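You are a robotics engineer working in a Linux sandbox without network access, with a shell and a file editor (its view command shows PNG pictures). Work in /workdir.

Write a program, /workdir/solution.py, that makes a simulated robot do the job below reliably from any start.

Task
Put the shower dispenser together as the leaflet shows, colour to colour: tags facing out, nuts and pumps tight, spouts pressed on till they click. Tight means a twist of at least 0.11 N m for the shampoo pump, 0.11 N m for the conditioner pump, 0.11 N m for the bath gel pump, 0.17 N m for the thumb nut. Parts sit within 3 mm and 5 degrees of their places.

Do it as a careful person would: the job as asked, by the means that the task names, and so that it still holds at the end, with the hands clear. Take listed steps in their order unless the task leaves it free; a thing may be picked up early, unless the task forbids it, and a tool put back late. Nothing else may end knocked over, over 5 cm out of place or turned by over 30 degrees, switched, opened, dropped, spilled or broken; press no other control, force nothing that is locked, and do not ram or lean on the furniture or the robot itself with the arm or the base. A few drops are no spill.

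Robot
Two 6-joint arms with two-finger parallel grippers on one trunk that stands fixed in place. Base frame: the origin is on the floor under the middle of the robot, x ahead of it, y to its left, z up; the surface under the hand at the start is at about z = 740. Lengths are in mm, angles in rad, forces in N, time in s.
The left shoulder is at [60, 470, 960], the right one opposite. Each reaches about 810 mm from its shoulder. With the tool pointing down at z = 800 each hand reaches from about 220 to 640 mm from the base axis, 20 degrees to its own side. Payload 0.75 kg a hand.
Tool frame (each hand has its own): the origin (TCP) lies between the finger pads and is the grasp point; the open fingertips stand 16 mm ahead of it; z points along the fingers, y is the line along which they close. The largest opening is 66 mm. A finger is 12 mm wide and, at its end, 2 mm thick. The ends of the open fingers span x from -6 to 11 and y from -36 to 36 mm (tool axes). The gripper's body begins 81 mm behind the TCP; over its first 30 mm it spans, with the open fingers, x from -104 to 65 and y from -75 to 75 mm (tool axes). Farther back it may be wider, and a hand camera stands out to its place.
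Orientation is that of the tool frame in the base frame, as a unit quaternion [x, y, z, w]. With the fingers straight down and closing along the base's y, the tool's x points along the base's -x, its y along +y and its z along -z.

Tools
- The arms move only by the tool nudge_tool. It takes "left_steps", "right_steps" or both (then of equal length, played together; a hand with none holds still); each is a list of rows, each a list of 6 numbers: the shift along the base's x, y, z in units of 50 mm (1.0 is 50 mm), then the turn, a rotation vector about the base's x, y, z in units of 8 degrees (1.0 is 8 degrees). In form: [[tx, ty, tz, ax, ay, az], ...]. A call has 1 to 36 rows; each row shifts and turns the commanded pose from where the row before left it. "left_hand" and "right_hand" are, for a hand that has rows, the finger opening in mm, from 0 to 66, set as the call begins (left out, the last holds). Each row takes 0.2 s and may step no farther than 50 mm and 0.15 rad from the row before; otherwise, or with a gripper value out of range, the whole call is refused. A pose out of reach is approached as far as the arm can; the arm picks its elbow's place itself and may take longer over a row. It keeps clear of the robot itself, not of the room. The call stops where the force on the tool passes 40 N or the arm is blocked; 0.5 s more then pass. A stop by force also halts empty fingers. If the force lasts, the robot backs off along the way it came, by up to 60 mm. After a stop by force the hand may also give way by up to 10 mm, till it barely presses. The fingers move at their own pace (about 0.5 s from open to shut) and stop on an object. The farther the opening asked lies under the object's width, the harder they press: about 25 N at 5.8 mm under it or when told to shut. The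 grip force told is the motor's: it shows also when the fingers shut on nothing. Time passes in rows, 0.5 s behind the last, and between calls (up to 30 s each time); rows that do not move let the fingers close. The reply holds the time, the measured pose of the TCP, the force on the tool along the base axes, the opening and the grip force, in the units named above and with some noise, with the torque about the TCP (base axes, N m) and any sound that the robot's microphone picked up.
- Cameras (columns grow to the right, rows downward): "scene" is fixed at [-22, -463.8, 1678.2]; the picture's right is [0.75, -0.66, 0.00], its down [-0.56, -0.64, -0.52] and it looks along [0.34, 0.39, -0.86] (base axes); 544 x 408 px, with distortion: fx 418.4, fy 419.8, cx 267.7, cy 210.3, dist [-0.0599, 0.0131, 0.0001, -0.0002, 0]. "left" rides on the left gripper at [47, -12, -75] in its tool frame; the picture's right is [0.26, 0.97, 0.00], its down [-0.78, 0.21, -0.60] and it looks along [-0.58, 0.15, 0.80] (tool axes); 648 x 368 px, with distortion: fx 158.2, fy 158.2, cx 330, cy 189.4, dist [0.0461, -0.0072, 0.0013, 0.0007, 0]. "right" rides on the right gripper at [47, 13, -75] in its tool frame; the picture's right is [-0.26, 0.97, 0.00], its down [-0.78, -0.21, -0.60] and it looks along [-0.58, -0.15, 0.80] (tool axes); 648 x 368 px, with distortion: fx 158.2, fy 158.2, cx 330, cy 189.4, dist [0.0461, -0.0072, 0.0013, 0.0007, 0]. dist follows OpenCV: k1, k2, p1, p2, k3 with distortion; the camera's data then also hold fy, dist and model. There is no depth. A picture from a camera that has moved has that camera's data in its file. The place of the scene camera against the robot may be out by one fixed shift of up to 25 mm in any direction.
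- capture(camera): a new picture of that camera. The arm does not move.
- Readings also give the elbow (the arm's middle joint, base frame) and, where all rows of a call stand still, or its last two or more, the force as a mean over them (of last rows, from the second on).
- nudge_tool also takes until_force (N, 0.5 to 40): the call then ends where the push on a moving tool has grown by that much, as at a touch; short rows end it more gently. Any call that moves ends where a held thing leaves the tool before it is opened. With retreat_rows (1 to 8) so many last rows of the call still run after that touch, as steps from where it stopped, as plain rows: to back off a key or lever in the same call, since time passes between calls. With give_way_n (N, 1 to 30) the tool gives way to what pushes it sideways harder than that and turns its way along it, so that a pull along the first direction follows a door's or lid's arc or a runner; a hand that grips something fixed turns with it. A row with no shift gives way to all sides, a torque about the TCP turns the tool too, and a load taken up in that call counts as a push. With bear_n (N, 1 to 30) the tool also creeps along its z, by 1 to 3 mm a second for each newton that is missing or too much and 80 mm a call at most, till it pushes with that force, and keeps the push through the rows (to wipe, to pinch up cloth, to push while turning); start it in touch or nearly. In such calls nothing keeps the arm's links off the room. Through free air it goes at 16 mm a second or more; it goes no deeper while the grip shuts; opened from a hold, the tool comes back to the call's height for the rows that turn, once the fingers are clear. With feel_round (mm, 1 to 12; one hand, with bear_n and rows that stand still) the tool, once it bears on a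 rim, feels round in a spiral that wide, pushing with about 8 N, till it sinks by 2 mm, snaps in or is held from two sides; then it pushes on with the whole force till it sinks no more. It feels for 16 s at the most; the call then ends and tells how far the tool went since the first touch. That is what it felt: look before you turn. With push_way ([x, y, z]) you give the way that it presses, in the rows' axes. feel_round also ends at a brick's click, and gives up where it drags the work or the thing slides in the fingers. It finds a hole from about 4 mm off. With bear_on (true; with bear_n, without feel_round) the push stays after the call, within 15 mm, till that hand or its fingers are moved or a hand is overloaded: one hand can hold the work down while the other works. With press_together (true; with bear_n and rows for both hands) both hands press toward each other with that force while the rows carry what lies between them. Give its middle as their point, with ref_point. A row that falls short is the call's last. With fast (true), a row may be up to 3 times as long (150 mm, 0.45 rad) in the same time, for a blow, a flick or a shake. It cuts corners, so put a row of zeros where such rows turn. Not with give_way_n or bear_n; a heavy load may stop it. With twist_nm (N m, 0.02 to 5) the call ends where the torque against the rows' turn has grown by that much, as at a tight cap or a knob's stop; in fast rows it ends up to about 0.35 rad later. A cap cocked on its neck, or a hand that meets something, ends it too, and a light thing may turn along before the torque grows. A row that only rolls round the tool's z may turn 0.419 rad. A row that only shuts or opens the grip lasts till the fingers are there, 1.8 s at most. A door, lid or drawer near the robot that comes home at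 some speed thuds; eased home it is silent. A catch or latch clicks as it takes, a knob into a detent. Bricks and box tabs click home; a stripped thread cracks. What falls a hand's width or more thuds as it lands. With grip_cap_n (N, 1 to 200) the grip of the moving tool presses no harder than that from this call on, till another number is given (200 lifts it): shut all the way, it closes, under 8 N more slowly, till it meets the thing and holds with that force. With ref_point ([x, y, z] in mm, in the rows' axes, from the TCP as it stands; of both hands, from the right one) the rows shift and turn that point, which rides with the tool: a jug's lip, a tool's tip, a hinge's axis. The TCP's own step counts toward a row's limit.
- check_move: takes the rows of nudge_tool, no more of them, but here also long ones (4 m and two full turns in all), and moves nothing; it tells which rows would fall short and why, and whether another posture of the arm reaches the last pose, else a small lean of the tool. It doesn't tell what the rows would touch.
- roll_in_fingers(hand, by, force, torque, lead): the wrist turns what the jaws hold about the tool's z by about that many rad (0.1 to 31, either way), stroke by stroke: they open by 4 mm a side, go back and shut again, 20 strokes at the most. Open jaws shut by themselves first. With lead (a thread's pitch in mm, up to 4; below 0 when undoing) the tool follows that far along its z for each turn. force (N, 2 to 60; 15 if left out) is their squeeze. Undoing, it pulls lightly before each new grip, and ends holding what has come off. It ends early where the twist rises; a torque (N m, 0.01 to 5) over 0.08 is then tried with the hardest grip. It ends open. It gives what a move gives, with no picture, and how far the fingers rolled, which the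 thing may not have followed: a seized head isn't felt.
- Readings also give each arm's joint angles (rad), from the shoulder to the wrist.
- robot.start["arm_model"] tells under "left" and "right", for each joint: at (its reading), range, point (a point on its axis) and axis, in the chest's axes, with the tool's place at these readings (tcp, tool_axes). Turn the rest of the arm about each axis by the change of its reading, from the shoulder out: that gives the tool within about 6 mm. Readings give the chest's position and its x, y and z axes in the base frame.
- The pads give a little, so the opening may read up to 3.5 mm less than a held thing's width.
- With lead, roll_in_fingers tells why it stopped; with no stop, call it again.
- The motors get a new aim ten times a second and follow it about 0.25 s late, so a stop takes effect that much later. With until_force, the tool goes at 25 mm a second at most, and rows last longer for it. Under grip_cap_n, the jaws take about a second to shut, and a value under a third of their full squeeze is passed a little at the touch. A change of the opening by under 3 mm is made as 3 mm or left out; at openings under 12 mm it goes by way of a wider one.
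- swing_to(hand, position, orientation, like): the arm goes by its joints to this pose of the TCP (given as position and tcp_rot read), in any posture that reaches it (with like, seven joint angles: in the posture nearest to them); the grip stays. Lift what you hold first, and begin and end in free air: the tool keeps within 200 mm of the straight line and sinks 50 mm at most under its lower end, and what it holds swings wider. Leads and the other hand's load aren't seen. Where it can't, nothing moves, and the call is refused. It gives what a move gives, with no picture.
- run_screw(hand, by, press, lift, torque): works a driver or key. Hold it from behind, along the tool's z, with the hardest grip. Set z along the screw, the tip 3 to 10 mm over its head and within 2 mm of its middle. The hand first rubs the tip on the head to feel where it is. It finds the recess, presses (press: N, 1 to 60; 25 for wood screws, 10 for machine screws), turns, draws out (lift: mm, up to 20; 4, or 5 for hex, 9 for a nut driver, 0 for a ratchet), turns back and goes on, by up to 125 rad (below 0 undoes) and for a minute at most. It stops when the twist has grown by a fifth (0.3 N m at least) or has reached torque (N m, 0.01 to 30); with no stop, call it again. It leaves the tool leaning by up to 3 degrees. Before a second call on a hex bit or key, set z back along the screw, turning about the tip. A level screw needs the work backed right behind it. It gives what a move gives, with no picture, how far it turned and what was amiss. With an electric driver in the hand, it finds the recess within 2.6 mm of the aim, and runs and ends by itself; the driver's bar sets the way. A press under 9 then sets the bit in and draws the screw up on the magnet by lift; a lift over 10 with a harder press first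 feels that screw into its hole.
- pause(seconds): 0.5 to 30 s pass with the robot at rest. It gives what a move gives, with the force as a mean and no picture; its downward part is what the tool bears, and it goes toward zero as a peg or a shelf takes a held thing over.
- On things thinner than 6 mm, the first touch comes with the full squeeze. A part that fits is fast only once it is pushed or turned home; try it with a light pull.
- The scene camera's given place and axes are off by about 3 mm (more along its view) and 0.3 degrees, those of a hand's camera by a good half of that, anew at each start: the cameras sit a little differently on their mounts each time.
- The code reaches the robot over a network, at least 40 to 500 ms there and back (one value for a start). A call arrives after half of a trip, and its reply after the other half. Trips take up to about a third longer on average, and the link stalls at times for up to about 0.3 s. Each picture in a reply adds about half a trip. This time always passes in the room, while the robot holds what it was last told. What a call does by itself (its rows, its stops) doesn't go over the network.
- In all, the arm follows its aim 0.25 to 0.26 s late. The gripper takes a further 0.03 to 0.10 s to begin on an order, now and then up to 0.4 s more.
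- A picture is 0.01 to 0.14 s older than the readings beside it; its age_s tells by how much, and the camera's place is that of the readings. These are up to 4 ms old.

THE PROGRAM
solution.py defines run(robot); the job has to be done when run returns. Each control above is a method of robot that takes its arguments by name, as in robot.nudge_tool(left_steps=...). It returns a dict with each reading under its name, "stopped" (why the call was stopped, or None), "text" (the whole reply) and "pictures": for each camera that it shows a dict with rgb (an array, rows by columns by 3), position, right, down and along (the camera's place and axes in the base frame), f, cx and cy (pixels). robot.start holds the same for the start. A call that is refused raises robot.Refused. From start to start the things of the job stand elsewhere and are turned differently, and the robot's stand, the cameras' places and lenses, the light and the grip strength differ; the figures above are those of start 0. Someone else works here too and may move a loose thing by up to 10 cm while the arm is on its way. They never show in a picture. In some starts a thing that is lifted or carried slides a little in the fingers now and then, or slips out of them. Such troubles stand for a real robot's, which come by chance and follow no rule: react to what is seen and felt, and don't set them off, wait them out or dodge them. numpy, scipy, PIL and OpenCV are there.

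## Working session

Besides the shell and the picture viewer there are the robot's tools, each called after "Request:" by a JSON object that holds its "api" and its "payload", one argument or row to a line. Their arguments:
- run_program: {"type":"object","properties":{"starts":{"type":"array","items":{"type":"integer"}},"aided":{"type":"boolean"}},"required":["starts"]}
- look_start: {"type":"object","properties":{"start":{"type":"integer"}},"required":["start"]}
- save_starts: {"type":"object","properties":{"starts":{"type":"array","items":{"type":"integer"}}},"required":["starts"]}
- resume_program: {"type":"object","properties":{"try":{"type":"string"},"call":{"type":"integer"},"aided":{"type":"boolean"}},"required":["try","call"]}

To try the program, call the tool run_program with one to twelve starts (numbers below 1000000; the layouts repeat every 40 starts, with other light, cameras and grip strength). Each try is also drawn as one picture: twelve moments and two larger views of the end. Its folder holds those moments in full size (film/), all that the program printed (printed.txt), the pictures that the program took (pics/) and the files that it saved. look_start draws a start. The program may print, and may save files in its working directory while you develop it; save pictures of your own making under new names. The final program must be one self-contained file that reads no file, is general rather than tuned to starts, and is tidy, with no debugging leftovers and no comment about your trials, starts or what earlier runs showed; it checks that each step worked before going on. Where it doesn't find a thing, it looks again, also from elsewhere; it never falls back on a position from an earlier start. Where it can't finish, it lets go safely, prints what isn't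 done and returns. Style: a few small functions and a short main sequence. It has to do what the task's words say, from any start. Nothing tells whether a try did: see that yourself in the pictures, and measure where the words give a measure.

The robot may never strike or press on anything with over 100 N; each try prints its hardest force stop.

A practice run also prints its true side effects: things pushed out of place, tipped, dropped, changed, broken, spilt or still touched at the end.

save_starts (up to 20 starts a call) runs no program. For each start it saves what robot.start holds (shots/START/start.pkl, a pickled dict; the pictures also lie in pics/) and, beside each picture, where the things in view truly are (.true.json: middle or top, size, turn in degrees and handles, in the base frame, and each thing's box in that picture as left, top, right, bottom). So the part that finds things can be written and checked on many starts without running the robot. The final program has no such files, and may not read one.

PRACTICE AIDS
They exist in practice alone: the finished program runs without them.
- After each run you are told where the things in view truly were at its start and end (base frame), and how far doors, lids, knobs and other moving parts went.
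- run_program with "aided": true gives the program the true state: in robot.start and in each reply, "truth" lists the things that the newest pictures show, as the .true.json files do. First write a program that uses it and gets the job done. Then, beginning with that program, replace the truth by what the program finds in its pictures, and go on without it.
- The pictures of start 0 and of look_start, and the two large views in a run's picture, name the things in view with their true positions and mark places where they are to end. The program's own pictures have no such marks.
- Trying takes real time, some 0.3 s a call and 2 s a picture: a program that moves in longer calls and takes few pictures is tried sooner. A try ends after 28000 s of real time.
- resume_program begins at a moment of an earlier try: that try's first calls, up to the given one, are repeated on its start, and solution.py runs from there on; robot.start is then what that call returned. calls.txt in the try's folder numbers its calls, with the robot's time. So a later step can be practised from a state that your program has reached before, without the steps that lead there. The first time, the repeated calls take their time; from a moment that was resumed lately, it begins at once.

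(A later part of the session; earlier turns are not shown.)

```bash
cd /workdir; cat src/b_models.py src/c_vision.py
```

```text
from a_kin import *  # DEV

# ---------------------------------------------------------------- shapes of the parts


class Model:
    """A thing made of convex pieces, each given as (material, corner points)."""

    def __init__(self, pieces, step=2.0):
        self.pieces = pieces
        self.material = np.array([material for material, _ in pieces] + ["none"])
        planes, samples = [], []
        for k, (_, corners) in enumerate(pieces):
            hull = ConvexHull(corners)
            faces = hull.equations
            planes.append(np.unique(faces.round(4) + 0.0, axis=0))
            for (f, j), g in np.ndenumerate(hull.neighbors):
                if g > f and faces[f, :3] @ faces[g, :3] < 0.9995:
                    a, b = corners[np.delete(hull.simplices[f], j)]
                    n = max(1, round(norm(b - a) / step))
                    samples += [(k, *(a + (b - a) * (i + 0.5) / n), *unit(b - a), *faces[f], *faces[g]) for i in range(n)]
        self.first = np.cumsum([0] + [len(p) for p in planes[:-1]])
        self.planes = np.vstack(planes)
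        piece, self.points, self.tangent, self.face1, self.face2 = np.split(np.array(samples), [1, 4, 7, 11], 1)
        self.piece = piece[:, 0].astype(int)
        self.centre = (self.points.min(0) + self.points.max(0)) / 2
        self.radius = norm(self.points - self.centre, axis=1).max() + step

    def cast(self, eye, rays):
        """How far each ray goes before it meets the thing, and the piece that it meets (-1: none)."""
        slope = (rays @ self.planes[:, :3].T).astype(np.float32)
        slope[slope == 0] = 1e-9
        t = -(self.planes @ np.r_[eye, 1]).astype(np.float32) / slope
        enter = np.maximum.reduceat(np.where(slope < 0, t, 0), self.first, 1)
        leave = np.minimum.reduceat(np.where(slope > 0, t, np.inf), self.first, 1)
        enter[enter > leave] = np.inf
        depth = enter.min(1)
        return depth, np.where(np.isfinite(depth), enter.argmin(1), -1)

    def outline(self, eye, clear=0.012):
        """The samples where, seen from `eye`, a material ends; their outward directions; the material."""
        e = np.r_[eye, 1]
        i = np.flatnonzero((self.face1 @ e) * (self.face2 @ e) < 0)
        reach, rays = norm(self.points[i] - eye, axis=1), unit(self.points[i] - eye)
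        out = unit(np.cross(self.tangent[i], rays))
        out *= np.sign(np.sum(out * (self.face1[i, :3] + self.face2[i, :3]), 1))[:, None]
        (d0, inner), (d1, outer), (_, beyond) = (self.cast(eye, rays + out * s) for s in (-3e-4, 3e-4, clear))
        own, of = self.material[self.piece[i]], self.material
        ok = ((of[inner] == own) & ((inner == self.piece[i]) | (d0 > reach - 1)) & (of[outer] != own)
              & (of[beyond] == of[outer]) & (d1 > reach - 1.5) & (own != "unseen"))
        return i[ok], out[ok], own[ok]


def box(x0, x1, y0, y1, z0, z1):
    return np.array(list(product((x0, x1), (y0, y1), (z0, z1))), float)


def lathe(profile, x=0.0, y=0.0, sides=24):
    a = np.arange(sides) * 2 * np.pi / sides
    return np.vstack([np.c_[x + r * np.cos(a), y + r * np.sin(a), np.full(sides, z)] for r, z in profile])


def round_square(half, radius, z):
    return [((half - radius + radius * np.cos(a)) * sx, (half - radius + radius * np.sin(a)) * sy, z)
            for sx, sy, a in product((1, -1), (1, -1), np.linspace(0, np.pi / 2, 4))]


PITCH, POST, ROW, CLIP = 75.0, 128.0, 6.0, -45.0
BAY = {"green": -PITCH, "pink": 0.0, "yellow": PITCH}


def holder_shape():
    pieces = [("steel", box(-144.5, 144.5, -54.4, 54.6, 7.7, 8)), ("steel", box(-144.5, 144.5, 52, 54.6, 8, 86))]
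    for x, s in product(BAY.values(), (-1, 1)):
        pieces += [("black", box(x - 26.7, x + 26.7, ROW + s * 23.7, ROW + s * 26.7, 8, 27.6)),
                   ("black", box(x + s * 23.7, x + s * 26.7, ROW - 26.7, ROW + 26.7, 8, 27.6)),
                   ("black", box(x + s * 25.6, x + s * 28.7, CLIP - 6, CLIP + 6, 8, 22))]
        pieces += [("black", box(x + s * 20.2, x + s * 28.7, CLIP + t * 3, CLIP + t * 6, 8, 22)) for t in (-1, 1)]
    for x in (-POST, POST):
        pieces += [("bright", lathe([(6.5, 8), (6.5, 122)], x, ROW, 16)), ("unseen", lathe([(3, 122), (3, 138)], x, ROW, 8))]
    return pieces


def refill_shape(colour):
    body = round_square(21.5, 8, 1) + round_square(23, 8, 4) + round_square(23, 8, 103) + round_square(14, 11, 113)
    return [(colour, np.array(body)), (colour, lathe([(11.8, 113), (11.8, 137.5)]))]


def tag_shape(colour):
    return [(colour, box(-25, 25, -2, 2, 0, 34))]


def plate_shape():
    return ([("slate", box(-141.5, 141.5, -21.8, 21.8, 0, 6))]
            + [("bright", lathe([(13.7, 6), (13.7, 6.1)], x)) for x in BAY.values()]
            + [("black", lathe([(3.7, 6), (3.7, 6.1)], x, sides=12)) for x in (-POST, POST)])


def nut_shape():
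    return [("steel", lathe([(11.8, 11.7), (11.8, 12)])), ("black", lathe([(3.3, 12), (3.3, 12.1)], sides=12))]


def pump_shape(colour):
    """The origin is the middle of the collar's lower rim."""
    white = ([(7, 17), (7, 25.7)], [(3, 25.7), (3, 35.5)], [(5.1, 0), (5.1, -18.7), (2, -26)], [(2, -26), (2, -109.5)])
    return [(colour, lathe([(16.2, 0), (16.2, 17)]))] + [("white", lathe(p, sides=12)) for p in white]


def spout_shape(colour):
    nozzle = apply(shift(z=15) @ turn(0, np.pi / 2), lathe([(3.35, 10), (3.35, 37.6)], sides=8))
    return [(colour, lathe([(11.2, 0), (11.2, 15)])), (colour, lathe([(12, 15), (12, 20)])), (colour, nozzle)]


@lru_cache(None)
def fingers(opening):
    pieces = []
    for s in (-1, 1):
        wedge = np.r_[box(-2.4, 7.9, -0.2, 1, 15.1, 15.1), box(19.6, 19.6, 7.3, 28.7, -45, -45), box(-28.7, -28.7, 7.3, 26.9, -57.4, -57.4)]
        knuckle = lathe([(10, 7.3), (10, 26.9)], 16.4, -50, 12)[:, [0, 2, 1]]
        for corners in (wedge, knuckle, box(-18.9, 18.3, 7.3, 26.9, -81, -56)):
            pieces.append(("black", (corners + [0, opening / 2, 0]) * [1, s, 1]))
    return Model(pieces, 1.0)


def spins(count):
    return [turn(2, 2 * np.pi * k / count) for k in range(count)]


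def grips(height, width, yaws, leans, cost=0.0, depth=9.0):
    """Ways to hold a part by its axis: (cost, pose of the tool in the part's frame, width held)."""
    return [(cost + abs(lean) / 30 + (lean < 0), shift(z=height) @ tool_down(yaw * DEG, lean * DEG) @ shift(-1.5, 0, -depth), width)
            for yaw, lean in product(yaws, leans)]


class Thing:
    """Something on the table.

    solids: upright blocks (x0, x1, y0, y1, z0, z1, r), grown sideways by r, that the hands keep off.
    grips, alike, rests: how it can be held, which turns leave it the same, how it can lie on the table.
    entry: how far above its place it begins to meet the parts that take it.
    """

    solids, grips, alike, rests, entry = (), (), spins(1), spins(1), 0.0

    def __init__(self, name, pieces, place=None, step=1.2):
        self.name, self.model, self.place = name, Model(pieces, step), place
        self.material = pieces[0][0]
        self.pose, self.fitted = None, False


class Holder(Thing):
    solids = ([(-145, 145, -55, 55, 0, 8, 0), (-145, 145, 51, 55, 0, 86, 0), (-102, 102, -21, 33, 0, 28, 0)]
              + [(x, x, ROW, ROW, 0, z, r) for x in (-POST, POST) for z, r in ((122, 6.5), (138, 3))]
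              + [(x + d - 4.5, x + d + 4.5, -51, -39, 0, 22, 0) for x in BAY.values() for d in (-24.5, 24.5)])


class Tag(Thing):
    solids, entry = [(-25, 25, -2.5, 2.5, 0, 34, 0)], 14.0
    grips = grips(26, 5, (0, 180), range(-60, 61, 10)) + grips(27, 50, (90, 270), range(-130, 131, 10), 0.5)


class Refill(Thing):
    solids, alike, entry = [(-15, 15, -15, 15, 0, 110, 8), (0, 0, 0, 0, 0, 138, 12.5)], spins(4), 20.0
    grips = grips(127, 24, range(0, 360, 15), range(0, 81, 10))


class Plate(Thing):
    solids, alike, entry = [(-142, 142, -22, 22, 0, 6, 0)], spins(2), 24.0
    grips = grips(3, 44, (0, 180), range(-60, 61, 10))


class Nut(Thing):
    solids, alike, entry = [(0, 0, 0, 0, 0, 12, 12.5)], spins(18), 10.0
    grips = grips(9, 24, range(0, 360, 20), range(0, 51, 10))


class Pump(Thing):
    solids = [(0, 0, 0, 0, z0, z1, r) for z0, z1, r in ((0, 17, 16.5), (-22, 26, 7), (-110, 36, 3))]
    alike, entry = spins(24), 120.0
    grips = grips(8.5, 33, (0, 180), range(-100, 101, 10))


class Spout(Thing):
    solids, entry = [(0, 0, 0, 0, 0, 20, 12.5), (-3.5, 3.5, -38, 0, 10, 19, 0)], 10.0
    grips = grips(11, 24, (90, 270), range(-60, 61, 10)) + grips(11, 24, (55, 70, 110, 125, 235, 250, 290, 305), range(-60, 61, 10), 0.5)


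class PumpStand(Thing):
    solids = [(-85, 85, -35, 35, 0, 120, 0)]


HOLDER = Model(holder_shape(), 2.5)  # DEV
from b_models import *  # DEV

# ---------------------------------------------------------------- fitting shapes to pictures


class Picture:
    """One picture, with the camera's pose as it was given and the things known to stand in the way."""

    def __init__(self, data):
        rgb = data["rgb"].astype(np.float32)
        self.size = np.array(rgb.shape[1::-1])
        self.focal = np.array([data["f"], data.get("fy", data["f"])])
        self.centre = np.array([data["cx"], data["cy"]]) - 0.5
        self.dist = np.array(data.get("dist", np.zeros(5)), float)
        self.soft = cv2.GaussianBlur(rgb, (0, 0), 0.6)
        self.linear = cv2.GaussianBlur((rgb / 255) ** 2.2 * 255, (0, 0), 0.6)
        u, _, v = np.linalg.svd(np.array([data["right"], data["down"], data["along"]], float).T)
        self.given = shift(*data["position"])
        self.given[:3, :3] = u @ v
        self.screens = []

    def pixels(self, points):
        """Where points of the camera's frame show."""
        z = np.maximum(points[..., 2], 1e-3)
        x, y = points[..., 0] / z, points[..., 1] / z
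        r = np.minimum(x * x + y * y, 6.5)
        k1, k2, p1, p2 = self.dist[:4]
        g = 1 + k1 * r + k2 * r * r
        xy = np.stack([x * g + 2 * p1 * x * y + p2 * (r + 2 * x * x), y * g + p1 * (r + 2 * y * y) + 2 * p2 * x * y], -1)
        return np.clip(xy * self.focal + self.centre, -9e3, 9e3)

    def rays(self, pixels):
        xy = ((np.asarray(pixels, float) - self.centre) / self.focal).reshape(-1, 1, 2)
        xy = cv2.undistortPointsIter(xy, np.eye(3), self.dist, None, None, (3, 30, 1e-8))[:, 0]
        return unit(np.c_[xy, np.ones(len(xy))])

    def shows(self, points, screens=None, border=3):
        """Which points of the camera's frame are in the picture and not hidden."""
        uv = self.pixels(points)
        ok = (points[:, 2] > 10) & np.all((uv > border) & (uv < self.size - 1 - border), 1)
        reach, rays = norm(points, axis=1), unit(points)
        for model, pose in self.screens if screens is None else screens:
            near = ok & (norm(np.cross(rays, apply(pose, model.centre)), axis=1) < model.radius)
            if near.any():
                ok[near] = model.cast(inv(pose)[:3, 3], rays[near] @ pose[:3, :3])[0] > reach[near] - 1
        return ok


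def sample(image, pixels):
    return cv2.remap(image, pixels.astype(np.float32), None, cv2.INTER_LINEAR, borderMode=cv2.BORDER_REPLICATE)


def likeness(colours, material):
    """For rows of colours taken across an edge: a number that falls where the material ends."""
    r, g, b = np.moveaxis(colours, -1, 0)
    light = r + g + b + 15
    level = light.mean(-1, keepdims=True)
    if material == "black":
        return -light / level
    if material == "white":
        return 3 * b / level
    if material == "bright":
        return -np.cumsum(norm(np.diff(colours, axis=-2, prepend=colours[..., :1, :]), axis=-1), -1) / level
    return {"green": 2 * (g - r), "pink": 2 * (r + b - 2 * g), "yellow": r + g - 2 * b}.get(material, 3 * (b - r)) / light


def visible_outline(picture, model, pose, screens=None):
    """Outline of a model at `pose` in the camera's frame: its points, pixels, normals and materials."""
    i, out, material = model.outline(inv(pose)[:3, 3])
    points, out = apply(pose, model.points[i]), out @ pose[:3, :3].T
    uv = picture.pixels(points)
    along = unit(picture.pixels(points + model.tangent[i] @ pose[:3, :3].T * 0.1) - uv)
    normal = along[:, ::-1] * [1, -1]
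    normal *= np.sign(np.sum(normal * (picture.pixels(points + out * 0.1) - uv), 1))[:, None]
    keep = np.unique(np.c_[(uv / 1.5).round(), normal.round()], axis=0, return_index=True)[1]
    aside = out * norm(points, axis=1)[:, None] * 2 / picture.focal[0]
    for s in (-1, 1):
        keep = keep[picture.shows((points + s * aside)[keep], screens)]
    return model.points[i[keep]], uv[keep], normal[keep], material[keep]


def nearest_edges(picture, uv, normal, material, reach):
    """Along each normal: how far off the best edge of that material lies, and how sure it is (0 to 1)."""
    steps = np.arange(-reach - 1.5, reach + 1.6, 0.5)
    line = uv[:, None] + normal[:, None] * steps[:, None]
    beside = (normal[:, ::-1] * [0.8, -0.8])[:, None]
    soft, linear = (sum(sample(image, line + s * beside) for s in (-1, 0, 1)) / 3 for image in (picture.soft, picture.linear))
    like = np.zeros(soft.shape[:2])
    for m in set(material):
        like[material == m] = likeness(soft[material == m], m)
    slope = norm(linear[:, 1:-3] - linear[:, 3:-1] + linear[:, :-4] - linear[:, 4:], axis=2)
    peak = (slope[:, 1:-1] >= slope[:, :-2]) & (slope[:, 1:-1] > slope[:, 2:])
    steps = steps[3:-3]
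    score = np.where(peak, np.minimum(like[:, 1:-5] - like[:, 5:-1], 0.6), 0) * np.exp(-0.5 * (steps / reach) ** 2)
    row, best = np.arange(len(uv)), score.argmax(1)
    a, b, c = (slope[row, best + k] for k in range(3))
    offset = steps[best] + np.clip(0.25 * (a - c) / np.minimum(a - 2 * b + c, -1e-6), -0.25, 0.25)
    return offset, np.clip((score[row, best] - 0.04) / 0.12, 0, 1)


class Fit:
    """The pose that lays a model's outline on the edges of one or more views.

    A view is (picture, pose of the reference frame in the camera's, screens); `spread` is how far
    the guess may be off along and about its own axes.
    """

    def __init__(self, views, model, guess, spread, reaches=(6, 4, 3, 2)):
        self.pose, self.share, self.count, self.information = guess, 0.0, 0, np.zeros((6, 6))
        x, prior = np.zeros(6), np.diag(1 / np.square(spread))
        for reach in reaches:
            pairs, sure = [], []
            for picture, frame, screens in views:
                points, uv, normal, material = visible_outline(picture, model, frame @ guess @ pose_of(x), screens)
                if len(uv):
                    offset, weight = nearest_edges(picture, uv, normal, material, reach)
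                    pairs.append((picture, frame @ guess, points, uv + normal * offset[:, None], normal))
                    sure.extend(weight)
            if len(sure) < 8:
                return
            for softness in (0.5, 0.35, 0.25):
                miss = self.misses(pairs, x)
                slopes = np.array([(self.misses(pairs, x + e * 1e-4) - miss) / 1e-4 for e in np.eye(6)])
                weight = np.array(sure) / (1 + (miss / (reach * softness)) ** 2) * 2 / reach ** 2
                information = slopes * weight @ slopes.T
                x -= np.linalg.solve(information + prior, slopes @ (weight * miss) + prior @ x)
        hit = (np.array(sure) > 0) & (abs(self.misses(pairs, x)) < 1.2)
        self.pose, self.share, self.count, self.information = guess @ pose_of(x), hit.mean(), hit.sum(), information

    @staticmethod
    def misses(pairs, x):
        step = pose_of(x)
        return np.concatenate([np.sum((picture.pixels(apply(pose @ step, points)) - edge) * normal, 1)
                               for picture, pose, points, edge, normal in pairs])
```

```bash
cd /workdir; cat src/d_arm.py src/e_plan.py src/notes.py
```

```text
from c_vision import *  # DEV

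# ---------------------------------------------------------------- calibration and arm control


JITTER = np.array([1.2, 1.8, 2.5, 2.5, 3, 3.5]) / 1000


class Trouble(Exception):
    """A step that did not work."""


class Calibration:
    """Kalman filter over what the joint readings hide, with the holder as its landmark.

    For each arm: six joint offsets, six droops under weight and the camera's shift and turn on its
    mount. Then the holder's x, y and yaw.
    """

    PART = {"left": slice(0, 18), "right": slice(18, 36)}

    def __init__(self):
        arm = np.r_[np.array([1.2, 1.2, 1.2, 2.5, 1.5, 2.5]) * DEG, np.array([0, 0.08, 0.2, 0.4, 0.5, 0]) * DEG,
                    [0.7] * 3, [0.15 * DEG] * 3]
        self.x = np.zeros(39)
        self.cov = np.diag(np.r_[arm, arm, 15, 15, 3 * DEG] ** 2)

    def holder(self, x=None):
        return on_table(*(self.x if x is None else x)[36:])

    def bend(self, side, q, x=None):
        own = (self.x if x is None else x)[self.PART[side]]
        return own[:6] + own[6:12] * weight_torque(q)

    def mount(self, arm, x=None):
        return arm.mount @ pose_of((self.x if x is None else x)[self.PART[arm.side]][12:])

    def camera(self, arm, q, x=None):
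        return forward(arm.side, q + self.bend(arm.side, q, x)) @ self.mount(arm, x)

    def learn(self, arm, q, fit):
        """Take in a fit of the holder in the camera's frame."""
        def miss(x):
            return six_of(inv(self.camera(arm, q, x) @ fit.pose) @ self.holder(x))
        noise = inv(fit.information + np.eye(6) * 1e-6) * 3 + np.diag(np.r_[[0.3] * 3, [0.1 * DEG] * 3] ** 2)
        x = self.x
        for _ in range(2):
            now = miss(x)
            slopes = np.array([(miss(x + e * 1e-5) - now) / 1e-5 for e in np.eye(len(x))]).T
            gain = self.cov @ slopes.T @ inv(slopes @ self.cov @ slopes.T + noise)
            x = self.x - gain @ (now + slopes @ (self.x - x))
        note('learn', arm.side, fit.share, fit.count, 'before', miss(self.x) / [1, 1, 1, DEG, DEG, DEG], 'holder', x[36:] / [1, 1, DEG])  # DEV
        self.x, self.cov = x, self.cov - gain @ slopes @ self.cov


class Arm:
    """Moves one arm through joint angles, allowing for the slack that friction leaves in each joint."""

    def __init__(self, robot, side, calibration):
        self.robot, self.side, self.calibration = robot, side, calibration
        self.sounds, self.held, self.in_hand = "", None, None
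        self.take(robot.start)
        self.aim = self.q + self.sag(self.q)
        self.heading = np.zeros(6)
        self.slack = np.c_[np.zeros(6), np.ones(6)]
        self.slack_cov = np.array([np.diag([0.003, 0.2]) ** 2] * 6)
        self.mount = inv(forward(side, self.q)) @ Picture(robot.start["pictures"][side]).given
        self.given_mount, self.pictures = self.mount.copy(), 0

    def take(self, reply):
        side = self.side
        q = np.delete(reply[side + "_joint angles"], 2) * ([1] * 6 if side == "right" else [-1, 1, 1, -1, 1, -1])
        read = shift(*reply[side + "_position"])
        read[:3, :3] = Rotation.from_quat(reply[side + "_tcp_rot"]).as_matrix()
        fine = inverse(side, moved(read, gap(read, forward(side, q)) * [0, 0, 0, 0.5, 0.5, 0.5]))
        self.q = q if fine is None or abs(fine - q).max() > 0.05 else fine
        self.opening, self.grip = reply[side + "_gripper_width"], reply[side + "_grasp_force"]
        self.reply = reply

    def tool(self, q=None):
        q = self.q if q is None else q
        return forward(self.side, q + self.calibration.bend(self.side, q))

    def joints(self, tool, margin=0.03):
        """The joint readings at which the tool truly has this pose; None where it cannot."""
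        q = inverse(self.side, tool)
        if q is not None:
            q = q - self.calibration.bend(self.side, q - self.calibration.x[Calibration.PART[self.side]][:6])
            if np.all((q > JOINT_LOW + margin) & (q < JOINT_HIGH - margin)):
                return q
        return None

    def play(self, q):
        return ([2.2, 10.5, 7.5, 2, 3.5, 3] + [0, 1.25, 0, 3, 3, 0] * abs(weight_torque(q))) / 1000

    def sag(self, q):
        return [0, -3.3, -1.2, -5, -5, 0] * weight_torque(q) / 1000

    def send(self, aims, opening=None, **options):
        poses = [forward(self.side, q) for q in [self.aim, *aims]]
        rows = []
        for a, b in zip(poses, poses[1:]):
            step = gap(a, b)
            n = int(max(norm(step[:3]) / 49, norm(step[3:]) / 0.147)) + 1
            rows += [(step / n / [50, 50, 50, 8 * DEG, 8 * DEG, 8 * DEG]).tolist()] * n
        if opening is not None:
            options[self.side + "_hand"] = float(opening)
        for i in range(0, len(rows), 36):
            self.take(self.robot.nudge_tool(**{self.side + "_steps": rows[i:i + 36]}, **options))
            if self.reply["stopped"]:
                note('STOPPED', self.reply["stopped"])  # DEV
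                self.aim = self.q + self.sag(self.q) + self.slack[:, 0]
                raise Trouble(f"the {self.side} arm was stopped: {self.reply['stopped']}")
        self.aim = np.array(aims[-1])

    def follow(self, path, free=True, **options):
        """Go through joint readings, one a row. In free air the outcome tells more about the slack."""
        start, aims = self.q, []
        for a, b in zip([start, *path], path):
            self.heading = np.where(abs(b - a) > 2e-4, np.sign(b - a), self.heading)
            aims.append(b + self.sag(b) + self.slack[:, 0] + self.slack[:, 1] * self.heading * self.play(b))
        self.send(aims + aims[-1:], **options)
        if free:
            travel = min(abs(self.q - start).max(), 0.5)
            for j, (lag, play) in enumerate(zip(self.aim - self.q - self.sag(self.q), self.play(self.q))):
                cov = self.slack_cov[j] + np.diag([play * 0.15, 0.03]) ** 2 * (travel + 0.05)
                h = np.array([1, self.heading[j] * play])
                gain = cov @ h / (h @ cov @ h + JITTER[j] ** 2)
                self.slack[j] += gain * (lag - h @ self.slack[j])
                self.slack_cov[j] = cov - np.outer(gain, h @ cov)

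    def line(self, goal, step=25.0, start=None):
        """Joint readings along the straight way to a pose."""
        start = self.tool() if start is None else start
        way = gap(start, goal)
        n = int(max(norm(way[:3]), norm(way[3:]) * 200) / step) + 1
        path = [self.joints(moved(start, way * k / n), -0.03) for k in range(1, n + 1)]
        if any(q is None for q in path):
            raise Trouble(f"the {self.side} arm cannot reach there")
        return path

    def sweep(self, a, b, step=42.0):
        """Joint readings from a to b, evenly spaced in the joints."""
        tools = [forward(self.side, a + (b - a) * t) for t in np.linspace(0, 1, 7)]
        fastest = max(max(norm(g[:3]), norm(g[3:]) * 330) for g in map(gap, tools, tools[1:])) * 6
        return list(np.linspace(a, b, int(fastest / step) + 2)[1:])

    def settle(self, goal, within=0.8, tries=4):
        """Correct till the tool is that near to a pose."""
        for k in range(tries):
            miss = gap(self.tool(), goal)
            if norm(miss * [1, 1, 0.4, 30, 30, 30]) < within:
                break
            self.follow(self.line(goal))
        note('settle', k, gap(self.tool(), goal) / [1, 1, 1, DEG, DEG, DEG])  # DEV

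    def jaws(self, opening, **options):
        self.send([self.aim] * 2, opening, **options)

    def look(self):
        picture = Picture(self.robot.capture(camera=self.side)["pictures"][self.side])
        self.pictures += 1
        mount = inv(forward(self.side, self.q)) @ picture.given
        self.given_mount = moved(self.given_mount, gap(self.given_mount, mount) / self.pictures)
        self.q = inverse(self.side, picture.given @ inv(self.given_mount))
        picture.arm, picture.q = self, self.q
        picture.screens = [(fingers(round(self.opening)), inv(self.mount))]
        return picture
from d_arm import *  # DEV

# ---------------------------------------------------------------- keeping clear

GRIPPER_BLOCKS = ((-19, 19, -76, 76, -99, -75), (-36, 19, -21, 21, -135, -88), (-112, -60, -25, 25, -136, -94),
                  (-60, -36, -12, 12, -135, -114), (19, 66, -28, 28, -94, -69), (-32, 32, -32, 32, -200, -135))
ROBOT_BASE = (-300, 168, -650, 650, 0, 833, 0)


def skin(corners, step=9.0):
    """Points all over the hull of some corners."""
    points = []
    for a, b, c in corners[ConvexHull(corners).simplices]:
        n = int(max(norm(a - b), norm(b - c), norm(c - a)) / step) + 1
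        points += [a + (b - a) * i / n + (c - a) * j / n for i in range(n + 1) for j in range(n + 1 - i)]
    points = np.r_[corners, points]
    return points[np.unique((points / step * 1.3).round(), axis=0, return_index=True)[1]]


@lru_cache(None)
def gripper_skin(opening):
    wedge = np.r_[box(-4, 9, 0, 2.5, 16, 16), box(26, 26, 6, 29, -43, -56), box(-29, -29, 6, 29, -50, -58), box(-19, 19, 7, 28, -76, -76)]
    pair = [skin((wedge + [0, opening / 2, 0]) * [1, s, 1], 6.0) for s in (-1, 1)]
    return np.vstack(pair + [skin(box(*block), 12.0) for block in GRIPPER_BLOCKS])


class Room:
    """The things that a hand has to keep off, as they stand now."""

    def __init__(self, things):
        placed = [(np.eye(4), ROBOT_BASE)] + [(t.pose, s) for t in things if t.pose is not None for s in t.solids]
        solids = np.array([s for _, s in placed], float)
        self.half, self.grown = (solids[:, 1:6:2] - solids[:, 0:6:2]) / 2, solids[:, 6]
        self.into = np.array([inv(pose @ shift(*c)) for (pose, _), c in zip(placed, solids[:, 0:6:2] + self.half)])

    def distances(self, points, which=slice(None)):
        into = self.into[which]
        out = np.maximum(abs(into[:, :3, :3] @ points.T + into[:, :3, 3:]) - self.half[which][:, :, None], 0)
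        return np.hypot(np.maximum(np.hypot(out[:, 0], out[:, 1]) - self.grown[which][:, None], 0), out[:, 2])

    def distance(self, points, cap=40.0):
        """How far each point is from the nearest solid."""
        near = self.distances(points[::max(1, len(points) // 50)]).min(1) < cap + 30
        return self.distances(points, near).min(0, initial=cap)

    def clearance(self, arm, q, opening, load=None):
        """How far the hand, the forearm and a load (points in the tool's frame) stay from everything.

        The fingertips count as farther off than they are, since they are meant to come close.
        """
        f = frames(arm.side, q + arm.calibration.bend(arm.side, q))
        hand = gripper_skin(2 * round(opening / 2))
        points = apply(f[6], hand)
        free = np.minimum(self.distance(points), points[:, 2] - TABLE)
        least = (free * np.interp(hand[:, 2], [-20, 5], [1, 5])).min()
        least = min(least, self.distances(np.linspace(f[2, :3, 3], f[3, :3, 3], 10)).min() - 38, 30)
        if load is not None:
            points = apply(f[6], load)
            least = min(least, self.distance(points).min(), points[:, 2].min() - TABLE)
        return least


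def load_points(thing, in_hand):
    return apply(in_hand, thing.model.points[::max(1, len(thing.model.points) // 250)])


def raised(arm, q, height):
    """The same tool direction higher up, drawn in toward the shoulder where it would be too far."""
    tool = forward(arm.side, q)
    wrist = tool[:3, 3] - tool[:3, 2] * HAND - SHOULDER[arm.side] + height * UP
    inward = min(0, np.sqrt(max(598 ** 2 - wrist[2] ** 2, 150 ** 2)) - norm(wrist[:2])) * unit(wrist[:2])
    high = inverse(arm.side, shift(*inward, height) @ tool)
    return None if high is None or abs(high - q).max() > 1.8 else np.clip(high, JOINT_LOW + 0.03, JOINT_HIGH - 0.03)


def home(arm):
    out = np.sign(SHOULDER[arm.side][1])
    return inverse(arm.side, shift(270, 540 * out, 1090) @ tool_down(0.3 * out))


def route(room, arm, start, goal, opening, thing=None, in_hand=None):
    """Joint readings, one a row, that lead clear of everything from start to goal; None if none do."""
    load = None if thing is None else load_points(thing, in_hand)
    ends = [(forward(arm.side, q)[:3, 3], room.clearance(arm, q, opening, load)) for q in (start, goal)]

    @lru_cache(None)
    def leg(a, b):
        rows, since = [], 0.0
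        for q in arm.sweep(np.array(a), np.array(b), 10.5):
            tool, free = forward(arm.side, q), room.clearance(arm, q, opening, load)
            if free < min(16, *(0.7 * own + 0.06 * norm(tool[:3, 3] - at) - 1 for at, own in ends)):
                return None
            if isinstance(thing, Refill) and tilt_of(tool @ in_hand) > max(tilt_of(arm.tool(e) @ in_hand) for e in (start, goal)) + 0.2:
                return None
            since += 10.5
            if since >= min(42, 1.6 * free):
                rows, since = rows + [q], 0.0
        return rows + [np.array(b)] * (since > 0)

    ways = []
    heights = (0, 45, 100, 170, 250)
    for up, down, by_home in product(heights, heights, (0, 1)):
        stops = [start] + [raised(arm, start, up)] * (up > 0) + [home(arm)] * by_home + [raised(arm, goal, down)] * (down > 0) + [goal]
        if all(q is not None for q in stops):
            ways.append((up + down + 600 * by_home, [tuple(q) for q in stops]))
    for _, stops in sorted(ways):
        if all(leg(a, b) is not None for a, b in zip(stops, stops[1:])):
            return sum((leg(a, b) for a, b in zip(stops, stops[1:])), [])
    return None


def strain(room, arm, tool, opening, rise):
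    """What speaks against coming down by `rise` to a tool pose; infinite where it cannot be done."""
    path = []
    for height in (rise, rise / 2, 0, -8):
        path.append(arm.joints(shift(z=height) @ tool, 0.1))
        if path[-1] is None or abs(path[-1] - path[0]).max() > 1.0:
            return np.inf
    free = min(room.clearance(arm, q, opening) for q in path[:3])
    if free < 2.5:
        return np.inf
    low = np.min(path, 0)
    return 12 / free + 6 * max(0, 0.65 - low[2]) + 6 * max(0, 0.6 - low[4]) + 0.15 * abs(path[2][[3, 5]]).sum()


def gape(width):
    return min(66, width + 16)


def best_transfer(room, arms, thing, start, goals, lift, drop):
    """The cheapest way for one hand to take a thing from a pose to one of some goals.

    Gives (cost, arm, tool in the thing's frame, width held, goal), or None.
    """
    best = (np.inf,)
    for (cost, grip, width), arm in product(sorted(thing.grips, key=lambda g: g[0]), arms):
        if cost + 0.8 > best[0]:
            break
        cost += strain(room, arm, start @ grip, gape(width), lift)
        for goal in goals:
            if cost + 0.4 < best[0]:
                best = min(best, (cost + strain(room, arm, goal @ grip, width + 10, drop), arm, grip, width, goal), key=lambda b: b[0])
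    return best if np.isfinite(best[0]) else None
import numpy as np,time
np.set_printoptions(precision=2,suppress=True,linewidth=200)
STATE=dict(f=None,t=0,n=0,pic=-1)
def note(*a):
    s=' '.join(f'{x:.2f}' if isinstance(x,(float,np.floating)) else str(x) for x in a)
    if STATE['f']: print(f"[{STATE['n']} t{STATE['t']:.0f} p{STATE['pic']}]",s,file=STATE['f'],flush=True)
    else: print(s)
import pickle
class Logged:
    """wraps the robot; every call and its reply go to log.pkl"""
    def __init__(s,robot):
        s._r=robot;s.start=robot.start;s.Refused=robot.Refused;s.f=open('log.pkl','wb');STATE['f']=open('notes.txt','w');s.truth={}
        s._keep('start',{},robot.start)
    def _keep(s,name,kw,r):
        import cv2
        STATE['t']=r.get('time',STATE['t'])
        if name=='capture': STATE['pic']+=1
        out={k:v for k,v in r.items() if k not in('pictures','arm_model')}
        if name=='capture': out['pictures']={c:{**p,'rgb':cv2.imencode('.png',p['rgb'],[cv2.IMWRITE_PNG_COMPRESSION,1])[1]} for c,p in r['pictures'].items()}
        pickle.dump(dict(name=name,kw=kw,r=out,n=STATE['n'],extra=STATE.pop('extra',None)),s.f);s.f.flush()
        s.last=r
    def __getattr__(s,name):
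        def call(**kw):
            r=getattr(s._r,name)(**kw);STATE['n']+=1;s._keep(name,kw,r);return r
        return call
def load(run,start=None):
    import glob,cv2
    f=open(glob.glob(f'/workdir/runs/{int(run):03d}_start{"*" if start is None else start}/log.pkl')[0],'rb');L=[]
    try:
        while 1: L.append(pickle.load(f))
    except Exception: pass
    return L
def pics(L):
    out=[];r=None
    for l in L:
        if 'time' in l['r'] and 'left_position' in l['r']: r=l['r']
        if l['name']=='capture': c=l['kw']['camera'];out.append(dict(cam=c,raw=l['r']['pictures'][c],r=r,truth=l['r'].get('truth'),n=l['n'],extra=l['extra']))
    return out
def pic(s):
    import cv2
    return {**s['raw'],'rgb':cv2.imdecode(s['raw']['rgb'],1)}
```

```bash
cd /workdir; cat src/exp0.py src/exp1.py src/exp2.py src/exp3.py src/exp.py src/show.py; cat dev/survey.py dev/mont.py
```

```text
from d_arm import *
import sys; sys.path.insert(0,'/workdir/dev')
from survey import things
TR={}
for t in things(3): TR[t['name']+('2' if t['name'] in TR else '')]=t
def tp(n,z=0): t=TR[n];return on_table(*t['centre'][:2],t['yaw']*DEG,z)
def go(arm,M,**k):
    q=arm.joints(M)
    if q is None: note('UNREACH',M[:3,3],inverse(arm.side,M));return False
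    arm.follow(arm.sweep(arm.q,q),**k);note('go',gap(arm.tool(),M)/[1,1,1,DEG,DEG,DEG]);return True
def az(arm,p): d=np.array(p[:2])-SHOULDER[arm.side][:2];return np.arctan2(d[1],d[0])
def see_holder(arm,wide=False):
    cal=arm.calibration;p=arm.look();g=inv(cal.camera(arm,p.q))@cal.holder()
    fs=[Fit([(p,np.eye(4),None)],HOLDER,g@shift(dx,dy),[10,10,10,.06,.06,.06],(10,8,6,4,3,2) if wide else (4,3,2)) for dx,dy in ([(0,0),(12,0),(-12,0),(0,12),(0,-12)] if wide else [(0,0)])]
    f=max(fs,key=lambda f:f.share)
    if f.share>.55: cal.learn(arm,p.q,f)
    else: note('bad fit',f.share)
    return p
def mountcal(arm,ps):
    f=Fit([(p,np.eye(4),[]) for p in ps],fingers(round(arm.opening)),inv(arm.mount),[1.2]*3+[.002]*3,(10,6,4,3,2))
    note('mount',arm.mount[:3,3],inv(f.pose)[:3,3],f.share);arm.mount[:3,3]=inv(f.pose)[:3,3]

import pickle,notes
def checkpoint(name,cal,arms,**k):
    note('CHECKPOINT',name)
    pickle.dump((cal,[{k:v for k,v in a.__dict__.items() if k not in('robot','calibration','reply')} for a in arms],k),open(f'/workdir/view/state_{name}.pkl','wb'))
def restore(name,robot):
    cal,ds,k=pickle.load(open(f'/workdir/view/state_{name}.pkl','rb'));arms=[]
    for d in ds:
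        a=Arm.__new__(Arm);a.__dict__.update(d);a.robot=robot;a.calibration=cal;a.take(robot.pause(seconds=.5));arms.append(a)
    return cal,*arms
def calibrate(robot):
    cal=Calibration();H=tp('dispenser holder');cal.x[36:]=*H[:2,3],yaw_of(H);cal.cov[36:,36:]*=1e-3
    L,R=[Arm(robot,s,cal) for s in('left','right')]
    for arm,s in((L,1),(R,-1)):
        go(arm,shift(300,s*400,1060)@tool_down(0));ps=[arm.look()]
        a=az(arm,H[:3,3])
        for k,(d,z,lean,dy,dw) in enumerate([(70,200,15,0,0),(50,170,10,55,0),(90,180,30,45,45),(70,180,30,0,0),(50,170,10,-55,0),(90,180,30,-45,-45)]):
            w=a+dw*DEG;M=shift(H[0,3]-d*np.cos(a+dy*DEG),H[1,3]-d*np.sin(a+dy*DEG),TABLE+z)@tool_down(a+dy*DEG,lean*DEG,w)
            if go(arm,M):
                if k==0: mountcal(arm,ps+[arm.look()])
                see_holder(arm,k<3)
        note(arm.slack.T*[[1000],[1]])
        note(cal.x[cal.PART[arm.side]]/np.r_[[DEG]*12,1,1,1,[DEG]*3])
        go(arm,shift(300,s*400,1060)@tool_down(0))
    return cal,L,R
U=np.array([1,1,1,DEG,DEG,DEG])
NAME=dict(green='shampoo',pink='conditioner',yellow='bath gel')
def truth(robot,n): return [(t['centre'],t['yaw'],t['tilt']) for t in (robot.last.get('truth') or {'things':[]})['things'] if t['name']==n] if isinstance(robot.last.get('truth'),dict) else [(t['centre'],t['yaw'],t['tilt']) for t in robot.last.get('truth') or [] if t['name']==n]
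def locate(arm,model,P,spread=(4,4,1,.01,.01,.05)):
    p=arm.look();f=Fit([(p,inv(arm.calibration.camera(arm,p.q)),None)],model,P,spread,(8,6,4,3,2));note('locate',f.share,f.count,six_of(inv(P)@f.pose)/U);return f.pose
def inhand(arm,model,G,p=None,spread=(3,1.5,3,.04,.04,.02)):
    p=p or arm.look();f=Fit([(p,inv(arm.calibration.mount(arm)),None)],model,G,spread,(10,6,4,3,2));note('inhand',f.share,f.count,six_of(inv(G)@f.pose)/U);return f.pose
def force(arm): return np.array(arm.reply[arm.side+'_wrist_force']),np.array(arm.reply[arm.side+'_moment']),[l for l in arm.reply['text'].split('\n') if not l.startswith(('left','right','time','chest'))]
def pick(arm,model,P,grasp,opening,lift,spread=(4,4,1,.01,.01,.05),**k):
    go(arm,shift(z=max(0,1000-arm.tool()[2,3]))@arm.tool());M=P@grasp
    go(arm,shift(z=1000-M[2,3])@M,opening=66);arm.follow(arm.line(shift(z=40)@M));P=locate(arm,model,P,spread);M=P@grasp
    arm.follow(arm.line(shift(z=22)@M,10),opening=opening);arm.settle(shift(z=22)@M,1.5);arm.follow(arm.line(M,10));arm.settle(M);G=inv(arm.tool())@P;arm.jaws(0,**k);note('grip',arm.opening,arm.grip,gap(M,arm.tool())/U)
    arm.follow(arm.line(shift(z=lift)@arm.tool(),10));note(force(arm),arm.slack.T*[[1000],[1]]);return inhand(arm,model,G)
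def descend(arm,M,z0,zs):
    for z in zs:
        arm.follow(arm.line(shift(z=z)@M,3,start=shift(z=z0)@M),free=False);z0=z;note('z',z,gap(M,arm.tool())/U,*force(arm))
def place(arm,model,G,rel,rim,name):
    cal=arm.calibration;M=cal.holder()@rel@inv(G);top=max(M[2,3]+150,950) if 'refill' in name else 950
    arm.follow(arm.line(shift(z=top-arm.tool()[2,3])@arm.tool()));go(arm,shift(z=top-M[2,3])@M)
    arm.follow(arm.line(shift(z=rim+20)@M));p=arm.look();G=inhand(arm,model,G,p);p.screens.append((model,inv(cal.mount(arm))@G))
    f=Fit([(p,inv(cal.camera(arm,p.q)),None)],HOLDER,cal.holder(),[2,2,2,.005,.005,.005]);note('holder',f.share,f.count,six_of(inv(cal.holder())@f.pose)/U)
    M=f.pose@rel@inv(G);arm.follow(arm.line(shift(z=rim+6)@M,5));arm.settle(shift(z=rim+6)@M);arm.look()
    descend(arm,M,rim+6,[rim,rim-4,rim-8,0,-4]);arm.look();note(truth(arm.robot,name))
    arm.follow([arm.q],free=False);arm.jaws(min(66,arm.opening+14));arm.follow(arm.line(shift(z=50)@arm.tool()));arm.look();note('END',name,truth(arm.robot,name),truth(arm.robot,'dispenser holder'),(cal.holder()@rel)[:3,3])
from exp0 import *
import exp0
from e_plan import *
class W: pass
def world(cal,st):
    TR.clear()
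    for t in things(st): TR[t['name']+('2' if t['name'] in TR else '')]=t
    w={}
    w['holder']=Holder('dispenser holder',holder_shape(),step=2.5)
    for c,n in NAME.items():
        w['tag'+c]=Tag(n+' tag',tag_shape(c),shift(BAY[c],CLIP,8));w['refill'+c]=Refill(n+' refill',refill_shape(c),shift(BAY[c],ROW,8))
        w['pump'+c]=Pump(n+' pump',pump_shape(c),shift(BAY[c],ROW,135));w['spout'+c]=Spout(n+' spout',spout_shape(c),shift(BAY[c],ROW,161))
    w['plate']=Plate('lock plate',plate_shape(),shift(0,ROW,122));w['nut']=Nut('thumb nut',nut_shape(),shift(-POST,ROW,128));w['nut2']=Nut('thumb nut2',nut_shape(),shift(POST,ROW,128))
    for k,t in w.items():
        if t.name in TR: t.pose=tp(t.name,{Tag:5,Plate:12}.get(type(t),0))
        if isinstance(t,Spout) and t.pose is not None: t.pose=t.pose@shift(y=13)
        if isinstance(t,Pump): t.pose=None
    w['holder'].pose=cal.holder()
    return w
def travel(w,arm,M,opening=None,skip=()):
    room=Room([t for t in w.values() if t is not arm.held and t not in skip]);q=M if len(M)==6 else arm.joints(M)
    r=route(room,arm,arm.q,q,max(arm.opening,opening or 0),arm.held,arm.in_hand);arm.follow(r,opening=opening)
def seen(w,arm,p,t,spread):
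    C=inv(arm.calibration.camera(arm,p.q));sc=p.screens+[(o.model,C@o.pose) for o in w.values() if o is not t and o.pose is not None and o is not arm.held]
    f=Fit([(p,C,sc)],t.model,t.pose,spread,(8,6,4,3,2));note('seen',t.name,f.share,f.count,six_of(inv(t.pose)@f.pose)/U);return f.pose
def take(w,arms,t,lift=35,**k):
    import time;t0=time.time();room=Room([o for o in w.values() if o is not t]);H=w['holder'].pose
    cost,arm,grip,width,goal=best_transfer(room,arms,t,t.pose,[H@t.place@s for s in t.alike],lift,t.entry+20);rel=inv(H)@goal
    note('PLAN',t.name,cost,arm.side,'lean',180-tilt_of(grip)/DEG,width,time.time()-t0)
    travel(w,arm,shift(z=lift)@t.pose@grip,66);t.pose=seen(w,arm,arm.look(),t,(4,4,1,.01,.01,.05) if not isinstance(t,Pump) else (2,4,4,.05,.02,.001));M=t.pose@grip
    arm.follow(arm.line(shift(z=20)@M,10),opening=gape(width));arm.settle(shift(z=20)@M,2);arm.follow(arm.line(M,10));arm.settle(M,1.2);G=inv(arm.tool())@t.pose;arm.jaws(0,**k);note('grip',arm.opening,arm.grip,gap(M,arm.tool())/U)
    arm.follow(arm.line(shift(z=lift)@arm.tool(),10));note(force(arm),arm.slack.T[0]*1000);arm.held=t;arm.in_hand=inhand(arm,t.model,G);note(truth(arm.robot,t.name.strip('2')));return arm,rel
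def hover(w,arm,rel):
    t=arm.held;H=w['holder'];travel(w,arm,shift(z=t.entry+20)@H.pose@rel@inv(arm.in_hand))
    p=arm.look();arm.in_hand=inhand(arm,t.model,arm.in_hand,p);p.screens.append((t.model,inv(arm.calibration.mount(arm))@arm.in_hand))
    M=seen(w,arm,p,H,[2,2,2,.005,.005,.005])@rel@inv(arm.in_hand);arm.follow(arm.line(shift(z=t.entry+6)@M,5));arm.settle(shift(z=t.entry+6)@M);arm.look();note(truth(arm.robot,t.name.strip('2')));return M
def leave(w,arm,rel):
    t=arm.held;arm.look();arm.follow([arm.q],free=False);arm.jaws(min(66,arm.opening+12));arm.follow(arm.line(shift(z=25)@arm.tool()));arm.held=None;t.pose=w['holder'].pose@rel
    seen(w,arm,arm.look(),t,(3,3,5,.03,.03,.03));note('END',t.name,truth(arm.robot,t.name.strip('2')),truth(arm.robot,'dispenser holder'),t.pose[:3,3])
def save(name,cal,arms,w):
    hs=[(a.held,a.in_hand) for a in arms];checkpoint(name,cal,arms,poses={k:t.pose for k,t in w.items()})
def back(name,robot,st):
    cal,L,R=restore(name,robot);w=world(cal,st)
    for k,p in pickle.load(open(f'/workdir/view/state_{name}.pkl','rb'))[2].get('poses',{}).items():
        if k in w: w[k].pose=p
    for a in(L,R):
        h=getattr(a,'held',None);a.held=h and [t for t in w.values() if t.name==h.name][0];a.in_hand=getattr(a,'in_hand',None)
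    return cal,L,R,w
def seat(w,arm,M,pitch=2.2):
    e=arm.held.entry;H=w['holder'].pose
    for dx,dy in sorted(product(range(-2,3),repeat=2),key=lambda d:norm(d))[:13]:
        N=shift(*(H[:3,:2]@[dx,dy]*pitch))@M
        if dx or dy:
            arm.follow(arm.line(shift(z=8)@arm.tool(),8));arm.follow(arm.line(shift(z=e+4)@N,5));arm.settle(shift(z=e+4)@N)
        descend(arm,N,e+4,[max(e-10,0)])
        if arm.tool()[2,3]-N[2,3]<e-4.5: break
    note('seat',dx,dy);descend(arm,N,max(e-10,0),[-4]);return N
from exp1 import *
def fix(w,arm,rel,M,name,period=90,e=None):
    t=arm.held;e=t.entry+6 if e is None else e
    for k in range(2):
        arm.look();tr=truth(arm.robot,name);G=tp('dispenser holder')@rel
        c,yaw,tilt=min(tr,key=lambda a:norm(np.array(a[0])-G[:3,3]))
        d=G[:2,3]-c[:2];dy=((yaw_of(G)/DEG-yaw+period/2)%period-period/2)*DEG if period else 0;note('fix',d,dy/DEG,tilt)
        if norm(d)<1 and abs(dy)<1.2*DEG: break
        M=moved(M,np.r_[d,0,0,0,dy]);arm.follow(arm.line(shift(z=e)@M,5));arm.settle(shift(z=e)@M)
    return M
def run(robot):
    cal,L,R=calibrate(robot);w=world(cal,3)
    for k in('taggreen','tagpink','tagyellow','refillgreen','refillpink','refillyellow','plate'):
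        t=w[k];arm,rel=take(w,[L],t);M=hover(w,arm,rel)
        if 'refill' in k: M=fix(w,arm,rel,M,t.name)
        seat(w,arm,M);leave(w,arm,rel)
    save('plate',cal,(L,R),w)
    t=w['nut'];arm,rel=take(w,[L,R],t);M=hover(w,arm,rel);save('nuthover',cal,(L,R),w)
    descend(arm,M,16,[12,9,6,3]);arm.look();note(truth(robot,'thumb nut'))
    for k in range(3):
        arm.take(robot.roll_in_fingers(hand=arm.side,by=12,force=20,torque=.22,lead=1));note(gap(M,arm.tool())/U,arm.opening,force(arm));arm.look();note(truth(robot,'thumb nut'))
from exp2 import *
def roll(arm,by,step=.4,quiet=False,**o):
    n=int(abs(by)/step)+1;z=forward(arm.side,arm.aim)[:3,2]
    if 'opening' in o: o[arm.side+'_hand']=o.pop('opening')
    q0=arm.q.copy();still=o.pop('still',0)
    arm.take(arm.robot.nudge_tool(**{arm.side+'_steps':[[0,0,0,*(z*by/n/8/DEG)]]*n+[[0]*6]*still},**o));arm.aim[5]+=by
    if arm.reply['stopped']: arm.aim=arm.q+arm.sag(arm.q)+arm.slack[:,0]
    if not quiet: note('roll',by,(arm.q-q0)[5],arm.tool()[:3,3],arm.opening,arm.grip,*force(arm))
def arc(arm,N,grip,a0,a1,step,**o):
    n=int(abs(a1-a0)/step)+1
    arm.follow([arm.joints(N@turn(2,a)@grip) for a in np.linspace(a0,a1,n+1)[1:]],**o)
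def nutyaw(arm,k=0,name='thumb nut'):
    arm.robot.capture(camera=arm.side);return truth(arm.robot,name)[k]
def rest(arm,q=None,**o):
    q=arm.q if q is None else q
    arm.heading=np.zeros(6);arm.send([q+arm.sag(q)+arm.slack[:,0]]*2,**o)
def swing(arm,N,grip,a0,a1,step=.14,**o):
    n=int(abs(a1-a0)/step)+1
    Q=[arm.joints(N@turn(2,a)@grip) for a in np.linspace(a0,a1,n+1)];aims=[]
    for a,b in zip(Q,Q[1:]):
        arm.heading=np.clip((b-a)/abs(a1-a0)*n/.02,-1,1);aims.append(b+arm.sag(b)+arm.slack[:,0]+arm.slack[:,1]*arm.heading*arm.play(b))
    arm.send(aims,**o)
def lying(c,head,tilt=83): return shift(*c)@turn(2,head)@turn(1,tilt*DEG)@shift(z=37)
def findpump(w,arm,t):
    c=np.array(TR[t.name]['centre']);a=az(arm,c);travel(w,arm,shift(c[0]-50*np.cos(a),c[1]-50*np.sin(a),900)@tool_down(a),66)
    p=arm.look();c,yaw,tilt=truth(arm.robot,t.name)[0];C=inv(arm.calibration.camera(arm,p.q))
    f=max((Fit([(p,C,None)],t.model,lying(c,h,tilt),(2,5,5,.15,.03,.001),(8,6,4,3,2)) for h in np.arange(18)*20*DEG),key=lambda f:f.share);t.pose=f.pose
    note('pump',f.share,f.count,f.pose[:3,3],f.pose[:3,2],np.arctan2(f.pose[1,2],f.pose[0,2])/DEG,yaw)
def screw(w,arm,N,grip,lo,hi,name,wide,twist,lead,strokes,a):
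    for k in range(strokes):
        swing(arm,N,grip,a,hi);arm.settle(N@turn(2,hi)@grip,1.2);rest(arm,opening=0);y0=nutyaw(arm,0,name);a=lo
        try: swing(arm,N,grip,hi,lo,twist_nm=twist);st=0
        except Trouble: st=1;a=yaw_of(inv(N)@arm.tool()@inv(grip))
        note('stroke',a,y0,nutyaw(arm,0,name),arm.opening,gap(N@turn(2,a)@grip,arm.tool())/U,*force(arm));rest(arm,opening=wide);N=shift(z=-lead*(hi-a)/2/np.pi)@N
        if st: break
    return N,a
from exp3 import *
def run(robot):
    cal,L,R,w=back('pumpin',robot,3);w['stand']=PumpStand('pump stand',[('white',box(-85,85,-35,35,0,120))]);w['stand'].pose=on_table(488,-350,-90*DEG)
    t=w['pumppink'];arm=R;N=shift(396,-30,879)@turn(2,.9);grip=shift(z=20)@tool_down()
    travel(w,arm,shift(z=30)@N@grip,50);arm.look();arm.follow(arm.line(N@grip,8))
    N,a=screw(w,arm,N,grip,-2.2,2.2,t.name,46,.12,3,6,0)
    swing(arm,N,grip,a,1);a=1;arm.settle(N@turn(2,a)@grip);rest(arm,opening=0);out=[]
    for j in range(12):
        swing(arm,N,grip,a,a-.08,.04);a-=.08;f=force(arm);out.append(f'{nutyaw(arm,0,t.name)[1]}:{f[1][2]:.2f}/{truth(robot,"conditioner refill")[0][1]}'+''.join(f[2]))
        if f[1][2]>.22: break
    note(*out);rest(arm,opening=50);arm.follow(arm.line(shift(z=35)@arm.tool()));note(nutyaw(arm,0,t.name));t.pose=N
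    save('pumptight',cal,(L,R),w)
    t=w['spoutpink'];arm,rel=take(w,[R],t);M=hover(w,arm,rel);save('spouthover',cal,(L,R),w);z0=16
    for z in (12,9,6,3,0,-4,-8,-12,-16,-20):
        descend(arm,M,z0,[z]);z0=z;note(nutyaw(arm,0,t.name))
        if force(arm)[2]: break
    rest(arm,opening=40);arm.follow(arm.line(shift(z=35)@arm.tool()));note(nutyaw(arm,0,t.name))
import sys; sys.path.insert(0,'/workdir/dev')
from c_vision import *
from mont import mont
import notes
def draw(p,items,scale=2,gamma=.7,rgb=None):
    im=cv2.resize((255*((p.soft if rgb is None else rgb)[...,::-1]/255)**gamma).astype(np.uint8),None,fx=scale,fy=scale,interpolation=cv2.INTER_CUBIC)
    for it in items:
        model,M=it[:2];col=it[2] if len(it)>2 else (0,0,255)
        _,uv,_,_=visible_outline(p,model,M,it[3] if len(it)>3 else None)
        for u,v in (uv+.5)*scale: im[int(v),int(u)]=col
    return im
if __name__=='__main__':
    # show.py RUN[_START] cols scale ids
    a=sys.argv;rs=a[1].split('_');P=notes.pics(notes.load(*rs));ids=[int(i) for i in a[4:]]
    mont([(255*(notes.pic(P[i])['rgb'][...,::-1]/255)**.8).astype(np.uint8) for i in ids],int(a[2]),'/workdir/view/a.png',float(a[3]),True,[str(i) for i in ids])
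import json,pickle,numpy as np
def things(s):
    out={}
    for c in ('scene','left','right'):
        for t in json.load(open(f'/workdir/shots/{s}/pics/000_{c}.true.json'))['things']:
            out[(t['name'],tuple(t['centre']))]=t
    return list(out.values())
if __name__=='__main__':
  for s in range(40):
    d=pickle.load(open(f'/workdir/shots/{s}/start.pkl','rb'))
    T=things(s)
    h=[t for t in T if t['name']=='dispenser holder'][0]
    st=[t for t in T if t['name']=='pump stand']
    lp=[t for t in T if t['name']=='lock plate'][0]
    p=d['pictures']['scene']
    print(s,len(T),'H',h['centre'],h['size'],h['yaw'],'nuts',sum(t['name']=='thumb nut' for t in T),'cam',p['position'].round(),round(p['f']),'LP',lp['centre'],lp['yaw'],lp['tilt'])
import cv2,numpy as np,sys
def mont(ims,cols,out,scale=1,rot=False,labels=None):
    L=[]
    for i,im in enumerate(ims):
        lab=labels[i] if labels else None
        if isinstance(im,str): lab=lab or im.split('/')[-1][:-4]; im=cv2.imread(im)
        if rot and im.shape[:2]==(368,648): im=im[::-1,::-1]
        if scale!=1: im=cv2.resize(im,None,fx=scale,fy=scale,interpolation=cv2.INTER_CUBIC if scale>1 else cv2.INTER_AREA)
        im=np.ascontiguousarray(im)
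        if lab: cv2.putText(im,str(lab),(3,14),0,0.5,(0,255,255),1)
        L.append(im)
    h=max(i.shape[0] for i in L);w=max(i.shape[1] for i in L)
    rows=(len(L)+cols-1)//cols
    M=np.zeros((rows*h,cols*w,3),np.uint8)
    for k,i in enumerate(L): M[k//cols*h:k//cols*h+i.shape[0],k%cols*w:k%cols*w+i.shape[1]]=i
    cv2.imwrite(out,M)
if __name__=='__main__':
    mont(sys.argv[4:],int(sys.argv[1]),'/workdir/view/a.png',float(sys.argv[2]),sys.argv[3]=='r')
```

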